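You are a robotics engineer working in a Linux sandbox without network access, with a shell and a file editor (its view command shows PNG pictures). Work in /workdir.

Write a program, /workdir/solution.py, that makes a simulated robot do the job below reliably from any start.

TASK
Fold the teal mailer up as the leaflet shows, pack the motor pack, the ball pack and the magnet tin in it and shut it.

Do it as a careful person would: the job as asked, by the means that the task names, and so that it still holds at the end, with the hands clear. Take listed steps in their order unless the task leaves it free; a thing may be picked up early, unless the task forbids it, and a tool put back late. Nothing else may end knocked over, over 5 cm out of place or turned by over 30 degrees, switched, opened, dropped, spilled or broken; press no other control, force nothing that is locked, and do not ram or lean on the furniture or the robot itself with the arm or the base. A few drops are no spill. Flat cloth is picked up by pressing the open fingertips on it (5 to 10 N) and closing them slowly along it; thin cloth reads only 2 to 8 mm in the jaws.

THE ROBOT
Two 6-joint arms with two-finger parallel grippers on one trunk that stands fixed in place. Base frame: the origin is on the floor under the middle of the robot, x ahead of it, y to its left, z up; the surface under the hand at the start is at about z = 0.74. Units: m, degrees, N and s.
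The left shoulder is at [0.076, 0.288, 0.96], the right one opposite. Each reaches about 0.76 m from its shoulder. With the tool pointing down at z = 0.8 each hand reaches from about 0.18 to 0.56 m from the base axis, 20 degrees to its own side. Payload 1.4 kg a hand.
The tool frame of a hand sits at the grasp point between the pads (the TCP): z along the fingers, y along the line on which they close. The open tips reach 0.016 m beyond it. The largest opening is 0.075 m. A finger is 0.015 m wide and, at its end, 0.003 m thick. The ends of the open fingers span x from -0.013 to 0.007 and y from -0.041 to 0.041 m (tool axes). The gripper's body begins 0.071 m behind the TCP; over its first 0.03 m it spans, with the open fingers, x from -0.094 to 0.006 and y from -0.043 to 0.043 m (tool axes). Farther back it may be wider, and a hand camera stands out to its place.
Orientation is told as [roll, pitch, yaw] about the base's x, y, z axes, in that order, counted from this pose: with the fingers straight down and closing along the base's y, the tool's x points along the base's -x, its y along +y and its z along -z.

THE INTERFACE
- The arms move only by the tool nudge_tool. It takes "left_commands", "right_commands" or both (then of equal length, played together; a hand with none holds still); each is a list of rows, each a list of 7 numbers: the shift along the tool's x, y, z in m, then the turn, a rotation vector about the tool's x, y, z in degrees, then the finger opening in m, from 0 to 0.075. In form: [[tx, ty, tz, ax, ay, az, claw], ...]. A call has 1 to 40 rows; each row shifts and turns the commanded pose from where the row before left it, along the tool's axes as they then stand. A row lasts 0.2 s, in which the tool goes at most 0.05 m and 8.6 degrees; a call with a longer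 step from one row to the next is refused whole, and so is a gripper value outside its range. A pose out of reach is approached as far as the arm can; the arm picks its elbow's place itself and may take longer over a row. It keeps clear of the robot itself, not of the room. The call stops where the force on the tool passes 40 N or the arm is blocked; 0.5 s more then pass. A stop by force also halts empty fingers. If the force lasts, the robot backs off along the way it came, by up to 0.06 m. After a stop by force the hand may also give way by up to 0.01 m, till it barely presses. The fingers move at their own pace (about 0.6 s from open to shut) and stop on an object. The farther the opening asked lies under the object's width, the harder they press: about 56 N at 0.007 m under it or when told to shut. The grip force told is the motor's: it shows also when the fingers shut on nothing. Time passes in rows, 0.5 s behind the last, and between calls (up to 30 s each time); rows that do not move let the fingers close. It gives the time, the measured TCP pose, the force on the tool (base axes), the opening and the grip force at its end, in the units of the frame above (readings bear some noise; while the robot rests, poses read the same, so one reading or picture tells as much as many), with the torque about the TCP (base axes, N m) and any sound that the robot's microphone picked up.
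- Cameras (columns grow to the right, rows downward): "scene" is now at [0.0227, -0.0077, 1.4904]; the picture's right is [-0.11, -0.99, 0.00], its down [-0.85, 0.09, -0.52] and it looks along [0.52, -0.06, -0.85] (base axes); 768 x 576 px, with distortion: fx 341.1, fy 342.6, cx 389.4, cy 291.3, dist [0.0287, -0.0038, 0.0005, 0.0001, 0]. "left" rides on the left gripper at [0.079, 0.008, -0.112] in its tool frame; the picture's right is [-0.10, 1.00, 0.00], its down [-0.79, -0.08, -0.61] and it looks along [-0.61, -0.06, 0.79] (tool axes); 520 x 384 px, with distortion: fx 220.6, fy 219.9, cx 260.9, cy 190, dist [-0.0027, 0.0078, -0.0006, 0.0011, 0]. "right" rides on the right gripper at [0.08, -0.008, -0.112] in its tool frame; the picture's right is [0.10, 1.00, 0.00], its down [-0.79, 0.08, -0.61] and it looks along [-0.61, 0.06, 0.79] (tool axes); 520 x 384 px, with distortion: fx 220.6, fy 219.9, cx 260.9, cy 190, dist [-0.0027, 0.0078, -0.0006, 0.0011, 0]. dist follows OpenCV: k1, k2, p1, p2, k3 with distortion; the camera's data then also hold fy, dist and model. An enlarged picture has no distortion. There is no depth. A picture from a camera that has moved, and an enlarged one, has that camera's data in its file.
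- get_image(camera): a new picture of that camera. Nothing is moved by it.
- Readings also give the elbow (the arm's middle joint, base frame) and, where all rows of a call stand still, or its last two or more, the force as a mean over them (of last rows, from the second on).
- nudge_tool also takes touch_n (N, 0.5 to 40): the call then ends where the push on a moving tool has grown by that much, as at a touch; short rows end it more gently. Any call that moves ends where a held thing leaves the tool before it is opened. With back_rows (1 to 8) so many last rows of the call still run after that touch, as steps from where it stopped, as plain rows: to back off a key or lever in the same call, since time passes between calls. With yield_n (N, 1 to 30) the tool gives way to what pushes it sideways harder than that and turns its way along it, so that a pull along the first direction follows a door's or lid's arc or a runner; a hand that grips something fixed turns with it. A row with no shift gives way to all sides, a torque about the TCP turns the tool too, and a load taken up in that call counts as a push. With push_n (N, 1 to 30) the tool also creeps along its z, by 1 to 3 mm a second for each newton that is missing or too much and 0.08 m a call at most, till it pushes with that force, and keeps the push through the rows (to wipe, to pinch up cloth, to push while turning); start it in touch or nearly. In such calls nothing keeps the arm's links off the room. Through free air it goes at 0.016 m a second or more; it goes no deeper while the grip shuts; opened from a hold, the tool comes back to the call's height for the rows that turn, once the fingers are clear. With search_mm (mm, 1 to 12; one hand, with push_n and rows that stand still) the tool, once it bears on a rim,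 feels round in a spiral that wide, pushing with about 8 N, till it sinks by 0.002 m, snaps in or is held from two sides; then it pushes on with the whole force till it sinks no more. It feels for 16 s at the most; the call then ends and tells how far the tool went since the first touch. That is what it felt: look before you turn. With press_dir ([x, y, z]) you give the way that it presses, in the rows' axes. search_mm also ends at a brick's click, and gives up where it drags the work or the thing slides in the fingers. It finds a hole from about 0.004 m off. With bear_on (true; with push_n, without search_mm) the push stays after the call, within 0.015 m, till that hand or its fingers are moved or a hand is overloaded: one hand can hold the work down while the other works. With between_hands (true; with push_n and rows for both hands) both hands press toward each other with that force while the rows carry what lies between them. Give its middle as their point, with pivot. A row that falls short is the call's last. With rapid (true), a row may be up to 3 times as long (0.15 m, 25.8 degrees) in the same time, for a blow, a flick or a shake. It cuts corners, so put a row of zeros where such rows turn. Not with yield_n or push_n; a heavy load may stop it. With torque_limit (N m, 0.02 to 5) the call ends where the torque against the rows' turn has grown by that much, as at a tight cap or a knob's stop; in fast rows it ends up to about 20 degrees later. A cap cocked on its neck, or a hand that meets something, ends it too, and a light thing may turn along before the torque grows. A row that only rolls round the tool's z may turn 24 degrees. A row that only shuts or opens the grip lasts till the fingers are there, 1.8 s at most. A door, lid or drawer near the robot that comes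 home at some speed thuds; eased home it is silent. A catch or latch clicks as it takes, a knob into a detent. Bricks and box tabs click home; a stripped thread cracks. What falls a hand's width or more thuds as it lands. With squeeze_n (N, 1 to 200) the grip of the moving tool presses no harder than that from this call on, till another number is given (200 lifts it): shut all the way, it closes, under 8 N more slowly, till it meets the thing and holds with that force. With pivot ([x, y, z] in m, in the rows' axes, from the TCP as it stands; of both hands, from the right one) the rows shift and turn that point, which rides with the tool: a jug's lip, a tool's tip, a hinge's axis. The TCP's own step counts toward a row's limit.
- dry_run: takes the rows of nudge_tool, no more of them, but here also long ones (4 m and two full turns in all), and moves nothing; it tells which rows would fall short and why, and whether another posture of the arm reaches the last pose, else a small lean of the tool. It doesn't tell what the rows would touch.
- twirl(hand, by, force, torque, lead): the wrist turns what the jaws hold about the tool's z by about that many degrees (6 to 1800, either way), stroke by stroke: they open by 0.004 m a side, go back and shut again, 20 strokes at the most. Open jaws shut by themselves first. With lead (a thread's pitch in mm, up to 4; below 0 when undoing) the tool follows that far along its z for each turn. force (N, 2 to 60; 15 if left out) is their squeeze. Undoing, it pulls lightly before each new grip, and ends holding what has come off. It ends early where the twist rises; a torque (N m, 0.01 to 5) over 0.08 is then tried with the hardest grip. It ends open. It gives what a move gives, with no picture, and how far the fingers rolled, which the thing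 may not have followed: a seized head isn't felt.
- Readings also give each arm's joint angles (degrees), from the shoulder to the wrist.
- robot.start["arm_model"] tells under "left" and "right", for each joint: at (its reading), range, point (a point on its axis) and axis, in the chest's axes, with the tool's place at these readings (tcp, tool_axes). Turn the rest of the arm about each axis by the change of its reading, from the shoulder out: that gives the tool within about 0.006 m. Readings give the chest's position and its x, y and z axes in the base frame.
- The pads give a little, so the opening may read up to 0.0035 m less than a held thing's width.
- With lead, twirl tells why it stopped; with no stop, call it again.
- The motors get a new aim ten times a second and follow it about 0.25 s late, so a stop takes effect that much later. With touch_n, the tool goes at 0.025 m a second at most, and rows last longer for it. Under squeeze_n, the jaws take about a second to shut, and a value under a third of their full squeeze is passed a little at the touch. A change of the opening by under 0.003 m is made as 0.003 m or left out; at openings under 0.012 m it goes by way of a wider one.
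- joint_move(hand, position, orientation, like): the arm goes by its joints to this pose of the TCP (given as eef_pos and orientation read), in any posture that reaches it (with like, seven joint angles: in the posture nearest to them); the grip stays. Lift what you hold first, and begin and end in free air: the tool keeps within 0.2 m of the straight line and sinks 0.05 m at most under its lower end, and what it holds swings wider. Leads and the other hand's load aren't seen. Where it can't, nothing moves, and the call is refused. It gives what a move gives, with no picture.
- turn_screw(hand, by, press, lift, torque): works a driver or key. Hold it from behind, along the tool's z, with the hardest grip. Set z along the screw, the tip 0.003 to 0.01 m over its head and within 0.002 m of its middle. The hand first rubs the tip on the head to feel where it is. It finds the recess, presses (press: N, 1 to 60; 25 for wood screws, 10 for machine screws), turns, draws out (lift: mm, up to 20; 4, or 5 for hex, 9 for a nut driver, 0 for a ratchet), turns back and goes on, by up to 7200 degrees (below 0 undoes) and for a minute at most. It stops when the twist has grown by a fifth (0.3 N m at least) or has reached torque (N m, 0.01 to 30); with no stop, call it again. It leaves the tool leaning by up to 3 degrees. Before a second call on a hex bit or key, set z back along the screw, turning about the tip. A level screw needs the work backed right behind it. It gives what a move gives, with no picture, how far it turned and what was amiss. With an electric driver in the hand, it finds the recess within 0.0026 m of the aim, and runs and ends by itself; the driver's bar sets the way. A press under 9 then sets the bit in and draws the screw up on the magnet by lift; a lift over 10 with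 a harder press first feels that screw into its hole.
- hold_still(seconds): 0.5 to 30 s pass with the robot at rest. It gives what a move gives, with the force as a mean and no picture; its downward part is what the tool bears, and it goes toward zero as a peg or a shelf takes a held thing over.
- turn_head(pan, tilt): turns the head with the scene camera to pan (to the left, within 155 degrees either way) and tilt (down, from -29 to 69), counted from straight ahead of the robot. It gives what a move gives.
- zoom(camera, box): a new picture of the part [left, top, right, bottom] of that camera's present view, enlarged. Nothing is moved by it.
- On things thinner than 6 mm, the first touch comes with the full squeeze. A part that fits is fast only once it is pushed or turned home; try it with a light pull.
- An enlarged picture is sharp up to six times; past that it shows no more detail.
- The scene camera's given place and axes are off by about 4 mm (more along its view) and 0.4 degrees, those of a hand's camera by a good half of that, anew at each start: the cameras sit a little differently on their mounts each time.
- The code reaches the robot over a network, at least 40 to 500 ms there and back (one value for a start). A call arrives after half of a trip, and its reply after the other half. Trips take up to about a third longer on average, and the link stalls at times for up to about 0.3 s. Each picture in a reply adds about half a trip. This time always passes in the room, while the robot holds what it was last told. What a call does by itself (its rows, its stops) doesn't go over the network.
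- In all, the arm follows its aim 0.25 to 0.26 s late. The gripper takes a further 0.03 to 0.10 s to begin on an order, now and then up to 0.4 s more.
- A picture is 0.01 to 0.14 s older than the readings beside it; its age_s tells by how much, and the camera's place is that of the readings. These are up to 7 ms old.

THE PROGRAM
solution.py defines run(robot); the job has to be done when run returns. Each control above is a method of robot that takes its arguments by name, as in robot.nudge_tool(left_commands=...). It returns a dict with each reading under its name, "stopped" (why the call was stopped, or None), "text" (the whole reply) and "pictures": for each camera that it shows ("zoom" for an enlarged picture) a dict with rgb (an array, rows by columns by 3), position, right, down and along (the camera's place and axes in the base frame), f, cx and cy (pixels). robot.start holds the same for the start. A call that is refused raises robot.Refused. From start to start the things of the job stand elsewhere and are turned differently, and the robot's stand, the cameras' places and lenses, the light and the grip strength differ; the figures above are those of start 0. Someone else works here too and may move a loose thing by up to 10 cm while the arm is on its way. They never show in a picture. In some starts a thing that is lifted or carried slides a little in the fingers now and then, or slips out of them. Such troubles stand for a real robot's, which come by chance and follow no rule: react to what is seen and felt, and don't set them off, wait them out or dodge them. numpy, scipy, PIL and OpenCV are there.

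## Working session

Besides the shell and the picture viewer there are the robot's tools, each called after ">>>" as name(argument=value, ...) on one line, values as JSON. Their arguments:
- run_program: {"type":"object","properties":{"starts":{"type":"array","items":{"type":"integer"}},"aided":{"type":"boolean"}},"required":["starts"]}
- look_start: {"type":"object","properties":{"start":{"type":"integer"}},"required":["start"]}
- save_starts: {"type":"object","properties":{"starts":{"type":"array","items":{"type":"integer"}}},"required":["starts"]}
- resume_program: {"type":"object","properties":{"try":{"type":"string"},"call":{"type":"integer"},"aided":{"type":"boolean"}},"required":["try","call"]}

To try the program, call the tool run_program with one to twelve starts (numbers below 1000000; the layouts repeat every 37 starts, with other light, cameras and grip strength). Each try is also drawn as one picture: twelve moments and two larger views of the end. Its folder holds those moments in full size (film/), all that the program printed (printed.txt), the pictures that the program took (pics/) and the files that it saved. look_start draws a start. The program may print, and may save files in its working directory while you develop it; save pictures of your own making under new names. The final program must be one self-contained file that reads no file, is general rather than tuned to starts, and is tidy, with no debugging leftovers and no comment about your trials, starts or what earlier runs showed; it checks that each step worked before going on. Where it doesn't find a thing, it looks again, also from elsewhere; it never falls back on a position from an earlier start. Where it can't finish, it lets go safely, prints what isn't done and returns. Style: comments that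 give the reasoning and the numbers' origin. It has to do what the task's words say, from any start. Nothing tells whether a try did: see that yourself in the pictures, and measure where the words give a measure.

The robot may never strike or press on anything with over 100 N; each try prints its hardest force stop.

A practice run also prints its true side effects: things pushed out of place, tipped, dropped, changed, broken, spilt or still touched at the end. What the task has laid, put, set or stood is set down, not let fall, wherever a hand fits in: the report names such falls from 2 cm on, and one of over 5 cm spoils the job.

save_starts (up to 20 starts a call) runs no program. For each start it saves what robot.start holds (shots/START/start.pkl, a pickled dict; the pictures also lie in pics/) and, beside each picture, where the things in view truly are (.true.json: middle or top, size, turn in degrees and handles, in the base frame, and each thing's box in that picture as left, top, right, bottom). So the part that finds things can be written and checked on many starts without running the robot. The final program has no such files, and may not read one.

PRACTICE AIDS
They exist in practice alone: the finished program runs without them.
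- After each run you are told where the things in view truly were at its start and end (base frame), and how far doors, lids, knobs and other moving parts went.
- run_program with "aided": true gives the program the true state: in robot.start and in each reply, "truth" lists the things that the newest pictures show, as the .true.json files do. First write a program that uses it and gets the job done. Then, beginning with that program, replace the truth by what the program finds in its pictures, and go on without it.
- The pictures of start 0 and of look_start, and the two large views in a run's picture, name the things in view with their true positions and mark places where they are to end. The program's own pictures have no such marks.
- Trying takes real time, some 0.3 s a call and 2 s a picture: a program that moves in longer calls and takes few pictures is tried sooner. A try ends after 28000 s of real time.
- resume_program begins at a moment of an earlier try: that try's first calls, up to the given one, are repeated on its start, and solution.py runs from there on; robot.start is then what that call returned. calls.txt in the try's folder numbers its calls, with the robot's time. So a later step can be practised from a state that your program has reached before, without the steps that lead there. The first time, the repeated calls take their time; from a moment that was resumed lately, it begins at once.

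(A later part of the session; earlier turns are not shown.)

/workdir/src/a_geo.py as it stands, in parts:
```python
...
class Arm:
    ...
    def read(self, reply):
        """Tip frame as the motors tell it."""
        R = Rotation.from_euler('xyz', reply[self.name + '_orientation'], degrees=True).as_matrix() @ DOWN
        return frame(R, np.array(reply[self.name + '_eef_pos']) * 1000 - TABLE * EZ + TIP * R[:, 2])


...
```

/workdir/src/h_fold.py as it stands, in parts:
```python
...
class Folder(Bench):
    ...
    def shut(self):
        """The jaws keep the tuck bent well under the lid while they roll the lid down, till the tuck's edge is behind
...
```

```bash
cd /workdir; cat src/c_see.py src/c_track.py; cat dev/sm
```

```text
class View:
    """A picture with its camera; pose has the picture's right, its down and the line of sight as axes."""

    def __init__(self, picture):
        self.rgb, self.lens = picture['rgb'], picture
        R = Rotation.from_matrix(np.c_[picture['right'], picture['down'], picture['along']]).as_matrix()
        self.told = frame(R, np.array(picture['position']) * 1000 - TABLE * EZ)
        self.pose = self.told

    def pixels(self, points, pose=None):
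        pose = self.pose if pose is None else pose
        local = (np.asarray(points, float) - pose[:3, 3]) @ pose[:3, :3]
        depth = np.maximum(local[..., 2], 1.)
        x, y = local[..., 0] / depth, local[..., 1] / depth
        if self.lens.get('dist') is not None:
            k1, k2, p1, p2, _ = self.lens['dist']
            r = np.minimum(x * x + y * y, 4)   # the polynomial holds only inside the picture
            g = 1 + k1 * r + k2 * r * r
            x, y = x * g + 2 * p1 * x * y + p2 * (r + 2 * x * x), y * g + p1 * (r + 2 * y * y) + 2 * p2 * x * y
        return np.stack([x * self.lens['f'] + self.lens['cx'], y * self.lens.get('fy', self.lens['f']) + self.lens['cy']], -1)

    def inside(self, u, border=3):
        return (u > border).all(-1) & (u < np.array(self.rgb.shape[1::-1]) - 1 - border).all(-1)

    def on_plane(self, u, z):
        """Roughly where a pixel lies at height z; the lens's distortion is left out."""
        ray = self.pose[:3, :3] @ [(u[0] - self.lens['cx']) / self.lens['f'], (u[1] - self.lens['cy']) / self.lens['f'], 1]
        return self.pose[:3, 3] + ray * (z - self.pose[2, 3]) / min(ray[2], -.05)

    def from_above(self, xs, ys, z):
        """The picture laid out on a level plane: rows go with xs, columns with ys."""
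        x, y = np.meshgrid(xs, ys, indexing='ij')
        u = self.pixels(np.stack([x, y, np.full(x.shape, z)], -1)).astype(np.float32)
        return cv2.remap(self.rgb, u[..., 0], u[..., 1], cv2.INTER_LINEAR)


def tealness(rgb):
    """About 70 on the card, near 0 on its dark cut edges and on the robot, below 0 on wood."""
    rgb = rgb.astype(np.float32)
    return (rgb[..., 1] + rgb[..., 2]) / 2 - rgb[..., 0]


def on_table(x, y, yaw):
    """Frame of the box; at yaw 0 its front faces the robot."""
    return frame(turn(EZ * (yaw - 90)), (x, y, 0))


def table_pose(box):
    return np.array([box[0, 3], box[1, 3], np.degrees(np.arctan2(box[0, 0], -box[1, 0]))])


def rim_samples(outline, spacing):
    """Points along a polygon, with its direction and its outward normal there."""
    ahead = np.roll(outline, -1, 0)
    winding = np.sign(np.sum(outline[:, 0] * ahead[:, 1] - outline[:, 1] * ahead[:, 0]))
    rows = []
    for a, b in zip(outline, ahead):
        count = int(np.linalg.norm(b - a) / spacing)
        d = unit(b - a)
        rows += [[*(a + (b - a) * (i + .5) / count), 0, *d, 0, d[1] * winding, -d[0] * winding, 0] for i in range(count)]
    return np.array(rows).reshape(-1, 3, 3)


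def in_panel(name, points):
    """Which points, given in the flat blank's X and Y, lie in that panel."""
    a = PANELS[name][3]
    b = np.roll(a, -1, 0)
    x, y = points[..., :1], points[..., 1:2]
    rise = np.where(b[:, 1] == a[:, 1], 1e-9, b[:, 1] - a[:, 1])
    return (((a[:, 1] > y) != (b[:, 1] > y)) & (x < a[:, 0] + (y - a[:, 1]) * (b[:, 0] - a[:, 0]) / rise)).sum(-1) % 2 == 1


def flat_rim():
    """The flat blank's rim on its top face, and which of those samples belong to the four slots."""
    rim = np.concatenate([rim_samples(panel[3], 4) for panel in PANELS.values()])
    beyond = rim[:, 0] + 4 * rim[:, 2]
    tabs = (np.abs(rim[:, 0, 0]) > 228) & (np.abs(np.abs(rim[:, 0, 1]) - 28.5) < 13)
    rim = rim[~np.any([in_panel(name, beyond) for name in PANELS], 0) & ~tabs]
    slot = np.array([(-2.6, -11.6), (2.6, -11.6), (2.6, 11.6), (-2.6, 11.6)])
    slots = np.concatenate([rim_samples(slot + (x, y), 3) for x in (-91.6, 91.6) for y in (-28.4, 28.4)])
    samples = np.r_[rim, slots * [[1], [1], [-1]]]
    samples[:, 0, 2] = CARD
    return samples, np.arange(len(samples)) >= len(rim)


FLAT_RIM, IS_SLOT = flat_rim()
ARM_LENGTH = 150.   # in a camera's pose, a turn is weighed as the shift it makes this far away


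def find_card(view, folds, near, yaws):
    """The box's frame, by matching the card's silhouette on the table at each of these turns; and the share of it
    that is seen as teal. The silhouette is drawn as it would look at the place near."""
    cell, eye = 5., view.pose[:3, 3]
    xs, ys = np.arange(-100, 1050, cell), np.arange(-700, 700, cell)
    teal = (tealness(view.from_above(xs, ys, 0)) > 20).astype(np.float32)
    best = (-np.inf,)
    for yaw in yaws:
        shape = np.zeros((131, 131), np.uint8)
        for name, F in panel_frames(folds).items():
            outline = PANELS[name][3]
            rays = place(on_table(*near, yaw) @ F, np.c_[outline, np.full(len(outline), CARD)]) - eye
            corners = (eye - rays * eye[2] / rays[:, 2:])[:, :2] - near
            cv2.fillPoly(shape, [np.int32((corners[:, ::-1] / cell + 65) * 16)], 1, shift=4)
        border = cv2.dilate(shape, np.ones((7, 7), np.uint8)) - shape
        _, score, _, (j, i) = cv2.minMaxLoc(cv2.matchTemplate(teal, shape.astype(np.float32) - border, cv2.TM_CCORR))
        best = max(best, (score / shape.sum(), xs[i + 65], ys[j + 65], yaw))
    return on_table(*best[1:]), best[0]


def edge_offsets(image, u, normal, reach, level, blocked):
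    """How far from each pixel u, along its normal, the image falls most steeply, and whether it clearly does."""
    steps = np.arange(-reach - 1.5, reach + 1.6, .5)
    at = (u[:, None] + normal[:, None] * steps[:, None]).transpose(2, 0, 1)[::-1]
    values = map_coordinates(image, at, order=1, mode='nearest')
    fall = (values[:, :-4] - values[:, 4:]) * (map_coordinates(blocked, at[..., 2:-2], order=0, cval=1) == 0)
    steps = steps[2:-2]
    j = np.clip(np.argmax(fall * (1 - .3 * np.abs(steps) / reach), 1), 1, len(steps) - 2)
    before, peak, after = (fall[np.arange(len(j)), j + k] for k in (-1, 0, 1))
    offset = steps[j] + .5 * np.clip((before - after) / np.minimum(2 * (before - 2 * peak + after), -1e-6), -1, 1)
    return offset, (peak > .25 * level) & (before > 0) & (after > 0)


def nudged(pose, x):
    return frame(turn(np.degrees(x[3:] / ARM_LENGTH)) @ pose[:3, :3], pose[:3, 3] + x[:3])


def sight_blank(view, pose, reaches):
    """The camera's pose over the flat blank, refined from a guess by the blank's edges. Gives it with the square
    root of its information matrix, or None where too few edges fit."""
    teal = cv2.GaussianBlur(tealness(view.rgb), (0, 0), .7)
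    if (teal > 25).mean() < .02:
        return None
    level = np.median(teal[teal > 25])
    teal = np.clip(teal, 0, level)
    black = ((view.rgb.max(-1) < 95) & (teal < 12)).astype(np.uint8)   # the grippers; cut edges are too thin to count
    blocked = cv2.dilate(cv2.morphologyEx(black, cv2.MORPH_OPEN, np.ones((9, 9), np.uint8)), np.ones((9, 9), np.uint8))
    for reach in reaches:
        seen = view.inside(view.pixels(FLAT_RIM[:, 0], pose)) & ((FLAT_RIM[:, 0] - pose[:3, 3]) @ pose[:3, 2] > 20)
        points, along, outward = FLAT_RIM[seen & ~(IS_SLOT & (reach > 5))].transpose(1, 0, 2)
        if len(points) < 60:
            return None
        u = view.pixels(points, pose)
        normal = (view.pixels(points + .1 * along, pose) - u)[:, ::-1] * [1, -1]
        normal *= np.sign(np.sum(normal * (view.pixels(points + .1 * outward, pose) - u), 1))[:, None]
        normal /= np.linalg.norm(normal, axis=1)[:, None] + 1e-12
        offset, clear = edge_offsets(teal, u, normal, reach, level, blocked)
        J = np.stack([np.sum((view.pixels(points, nudged(pose, .01 * e)) - u) * normal, 1) / .01 for e in np.eye(6)], 1)
        weight = clear * 1.
        for _ in range(6):
            information = J.T @ (J * weight[:, None]) + np.eye(6) * (2 if reach > 5 else .01)
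            x = np.linalg.solve(information, J.T @ (weight * offset))
            weight = clear / (1 + ((offset - J @ x) / (reach / 4 + .1)) ** 2) ** 2
        pose = nudged(pose, x)
    if np.sum(weight > .25) < max(50, .4 * len(points)):
        return None
    # However sharp the fit, the arms follow their model only to about a third of a millimetre.
    spread = .6 * np.linalg.inv(information) + np.diag([.3] * 3 + [.25] * 3) ** 2
    return pose, np.linalg.cholesky(np.linalg.inv(spread)).T


NAMES = list(PANELS)


def card_rim():
    """Samples of every line at which teal may end, the panel of each, and which are cut edges and which print."""
    rims = [rim_samples(PANELS[name][3], 4) for name in NAMES]
    printed = rim_samples(np.array(both_sides([(71, 128.8), (76.7, 134.5), (76.7, 208), (71, 213.8)])), 4)
    rim = np.concatenate(rims + [printed * [[1], [1], [-1]]])   # the white frame on the outside of the lid
    owner = np.concatenate([np.full(len(r), i) for i, r in enumerate(rims)] + [np.full(len(printed), NAMES.index('lid'))])
    cut = ~np.any([in_panel(name, rim[:, 0] + .5 * rim[:, 2]) for name in NAMES], 0)
    return rim, owner, cut, np.arange(len(rim)) >= len(rim) - len(printed)


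RIM, OWNER, IS_CUT, IS_PRINT = card_rim()


def carried_by(name):
    """Which rim samples move when that panel's crease is folded."""
    moves = OWNER == NAMES.index(name)
    for child in NAMES:
        if PANELS[child][0] == name:
            moves = moves | carried_by(child)
    return moves


def first_hit(frames, eye, points):
    """How far before each point the line of sight meets the card (mm); -inf where it never does."""
    ahead = np.full(len(points), -np.inf)
    for name, F in zip(NAMES, frames):
        start, ray = place(inv(F), eye), (points - eye) @ F[:3, :3]
        t = (np.clip(start[2], 0, CARD) - start[2]) / np.where(ray[:, 2] == 0, 1e-9, ray[:, 2])
        hit = in_panel(name, start + t[:, None] * ray) & (t > 0)
        ahead[hit] = np.maximum(ahead, (1 - t) * np.linalg.norm(ray, axis=1))[hit]
    return ahead


class Edges:
    """Fits the folded card to one picture, by the places where teal ends: its outline, and its dark cut edges."""

    def __init__(self, view):
        self.view, self.eye = view, view.pose[:3, 3]
        rgb = cv2.GaussianBlur(view.rgb.astype(np.float32), (0, 0), .7)
        chroma = tealness(rgb) / (rgb.sum(-1) / 3 + 25)   # the same in shadow and in light
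        self.level = np.median(chroma[chroma > .25]) if (chroma > .25).any() else 1.
        self.teal = np.clip(chroma / self.level, 0, 1)
        grey = ((np.abs(chroma) < .25 * self.level) & (rgb.max(-1) < 130)).astype(np.uint8)   # the grippers
        self.blocked = cv2.dilate(cv2.morphologyEx(grey, cv2.MORPH_OPEN, np.ones((11, 11), np.uint8)), np.ones((5, 5), np.uint8))
        self.scale = view.lens['f'] / self.eye[2] * .85   # pixels per mm

    def rim(self, box, folds):
        """The frames of the panels, and the rim's samples on the faces that are turned to the camera."""
        frames = box @ np.array(list(panel_frames(folds).values()))
        upper = np.einsum('ni,ni->n', self.eye - frames[:, :3, 3], frames[:, :3, 2]) > CARD / 2
        samples = np.einsum('nij,nkj->nki', frames[OWNER, :3, :3], RIM)
        samples[:, 0] += frames[OWNER, :3, 3] + CARD * (upper[OWNER] & ~IS_PRINT)[:, None] * frames[OWNER, :3, 2]
        return frames, samples

    def search(self, box, folds, reach, among=True):
        """The samples that ought to show as an edge, their normals in the picture, how far along these an edge is
        (pixels), and whether it clearly is."""
        frames, samples = self.rim(box, folds)
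        u = self.view.pixels(samples[:, 0])
        chosen = np.flatnonzero(among & self.view.inside(u, 6))
        chosen = chosen[self.blocked[tuple(u[chosen, ::-1].astype(int).T)] == 0]
        points, along, outward = samples[chosen].transpose(1, 0, 2)
        back = (self.eye - points) / np.linalg.norm(self.eye - points, axis=1)[:, None]
        across = np.cross(along, back)
        size = np.linalg.norm(across, axis=1)
        across *= (np.sign(np.sum(across * outward, 1)) / (size + 1e-9))[:, None]
        hidden = first_hit(frames, self.eye, points + 2 * across), first_hit(frames, self.eye, points - outward)
        cut_shows = IS_CUT[chosen] & (np.sum(outward * back, 1) > .45)
        shows = (size > .4) & (np.maximum(*hidden) < 2.5) & (cut_shows | IS_PRINT[chosen] | np.isinf(hidden[0]))
        chosen, points, along = chosen[shows], points[shows], along[shows]
        normal = (self.view.pixels(points + .1 * along) - u[chosen])[:, ::-1] * [1, -1]
        normal *= np.sign(np.sum(normal * (self.view.pixels(points + .1 * across[shows]) - u[chosen]), 1))[:, None]
        normal /= np.linalg.norm(normal, axis=1)[:, None] + 1e-12
        return (chosen, normal, *edge_offsets(self.teal, u[chosen], normal, reach * self.scale, 1., self.blocked))

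    def support(self, box, folds, among=True, reach=1.5):
        """How many samples lie on an edge, and how many ought to."""
        _, _, offset, clear = self.search(box, folds, reach + 1, among)
        return np.sum(clear * np.exp(-(offset / (reach * self.scale)) ** 2)), len(offset)

    def fit(self, box, folds, spreads, reaches):
        """Refines the box's place and the angles of the creases in spreads, which tells how far off each may be."""
        def state(x):
            return on_table(*x[:3]), {**folds, **dict(zip(spreads, x[3:]))}

        def pixels(x, chosen):
            return self.view.pixels(self.rim(*state(x))[1][chosen, 0])

        start = np.r_[table_pose(box), [folds[name] for name in spreads]]
        x, prior = start, 10 / np.r_[20, 20, 8, list(spreads.values())] ** 2
        for reach in reaches:
            chosen, normal, offset, clear = self.search(*state(x), reach)
            u = pixels(x, chosen)
            J = np.stack([np.sum((pixels(x + .01 * e, chosen) - u) * normal, 1) / .01 for e in np.eye(len(x))], 1) / self.scale
            offset, weight = offset / self.scale, clear * 1.
            stiff = prior * (1 + reach)
            for _ in range(6):
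                step = np.linalg.solve(J.T @ (J * weight[:, None]) + np.diag(stiff), J.T @ (weight * offset) + stiff * (start - x) / (1 + reach))
                weight = clear / (1 + ((offset - J @ step) / (reach / 4 + .2)) ** 2) ** 2
            x = x + step
        return state(x)

    def scan(self, box, folds, name, low, high):
        """The angle of that crease at which most of what it carries lies on edges."""
        among = carried_by(name)
        lever = np.ptp(RIM[among, 0] @ np.cross(PANELS[name][1], EZ))

        def score(angle):
            found, due = self.support(box, {**folds, name: angle}, among, 2.5)
            return found - .25 * due
        return max([folds[name], *np.arange(low, high, np.degrees(3 / lever))], key=score)
#!/bin/bash
# summary of runs: steps with tries, oddities
for r in /workdir/runs/$1*; do echo "== $(basename $r)"; python3 - $r <<'P'
import sys,re
L=open(sys.argv[1]+'/log.txt').read().split('\n'); out=[]; cur=''
for l in L:
    l=l.strip()
    if l.startswith('STEP'):
        m=re.match(r'STEP (.*) #(\d+)',l); w=[x for x in m[1].split() if x not in('the','in','up','fold','pack','wall')]; out.append(''.join(x[0].upper()+x[1:3] for x in w)+m[2])
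    elif l.startswith('!!') and 'click, click' in l and len(l)<32: out.append('cc')
    elif l.startswith(('!!','PRINT','END')) and 'DONE' not in l or 'LOOKFAIL' in l or 'Error' in l: out.append('\n   '+l[:170]+'\n')
    elif l.startswith('~'):
        bad=[m for m in re.findall(r'(\w+) (-?\d+)\((-?\d+)!\)',l) if abs(int(m[1])-int(m[2]))>6]
        if bad: out.append('['+' '.join('%s %s/%s'%b for b in bad)+']')
    elif l.startswith('things') and l.split('packed')[1].count(' m')>=4: out.append('{'+l.split('packed')[1].strip()+'}')
print(' '.join(out).replace('\n \n','\n').rstrip())
P
done
```

```bash
cd /workdir; python3 - <<'E'
doc='''"""Folds the teal mailer up, packs the two packs and the tin in it, and shuts it.

The order is the leaflet's: front and back wall up, their ears in, each side flap up and over the ears till its tabs
click; then the things go in; then the lid's wings and its tuck are folded and the lid is shut.

The card is modelled as panels hinged on creases. After every step that model is fitted to a picture, and the next step
is chosen from the measured angles, so that a step that fell short is simply due again. The arms are soft and stand
degrees off their readings: they are first calibrated on the flat blank, and are then made to push by aiming each joint
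past its place by the torque that the push needs.

Lengths are in mm, angles in degrees, forces in N. Frames are 4 x 4 matrices in the base's axes, with z = 0 on the
table; a hand's frame is that of its fingertips.
"""
'''
p='/workdir/src/a_geo.py'; t=open(p).read()
if not t.startswith('"""'): open(p,'w').write(doc+t)
E
./mk; python3 dev/dry.py 0 15 2>&1 | tail -5
```

```text
4 [15] lift_edge:89 right J3 22 q[ 56  18 153 -28  70 -29] body -4 fore
10 [15] lift_edge:91 right J3 27 q[ 55  11 148 -13  73 -31] body 2 fore
7 [15] fold_front:113 right J3 14 q[ 51  -3 161 -29  84 -49] body -14 fore
low parts beyond the flaps 410.9542103831216 -29.415383191937394 155.3684025773622
arms {('lift_edge:91', 'right'): (39, 'fing-body')}
```

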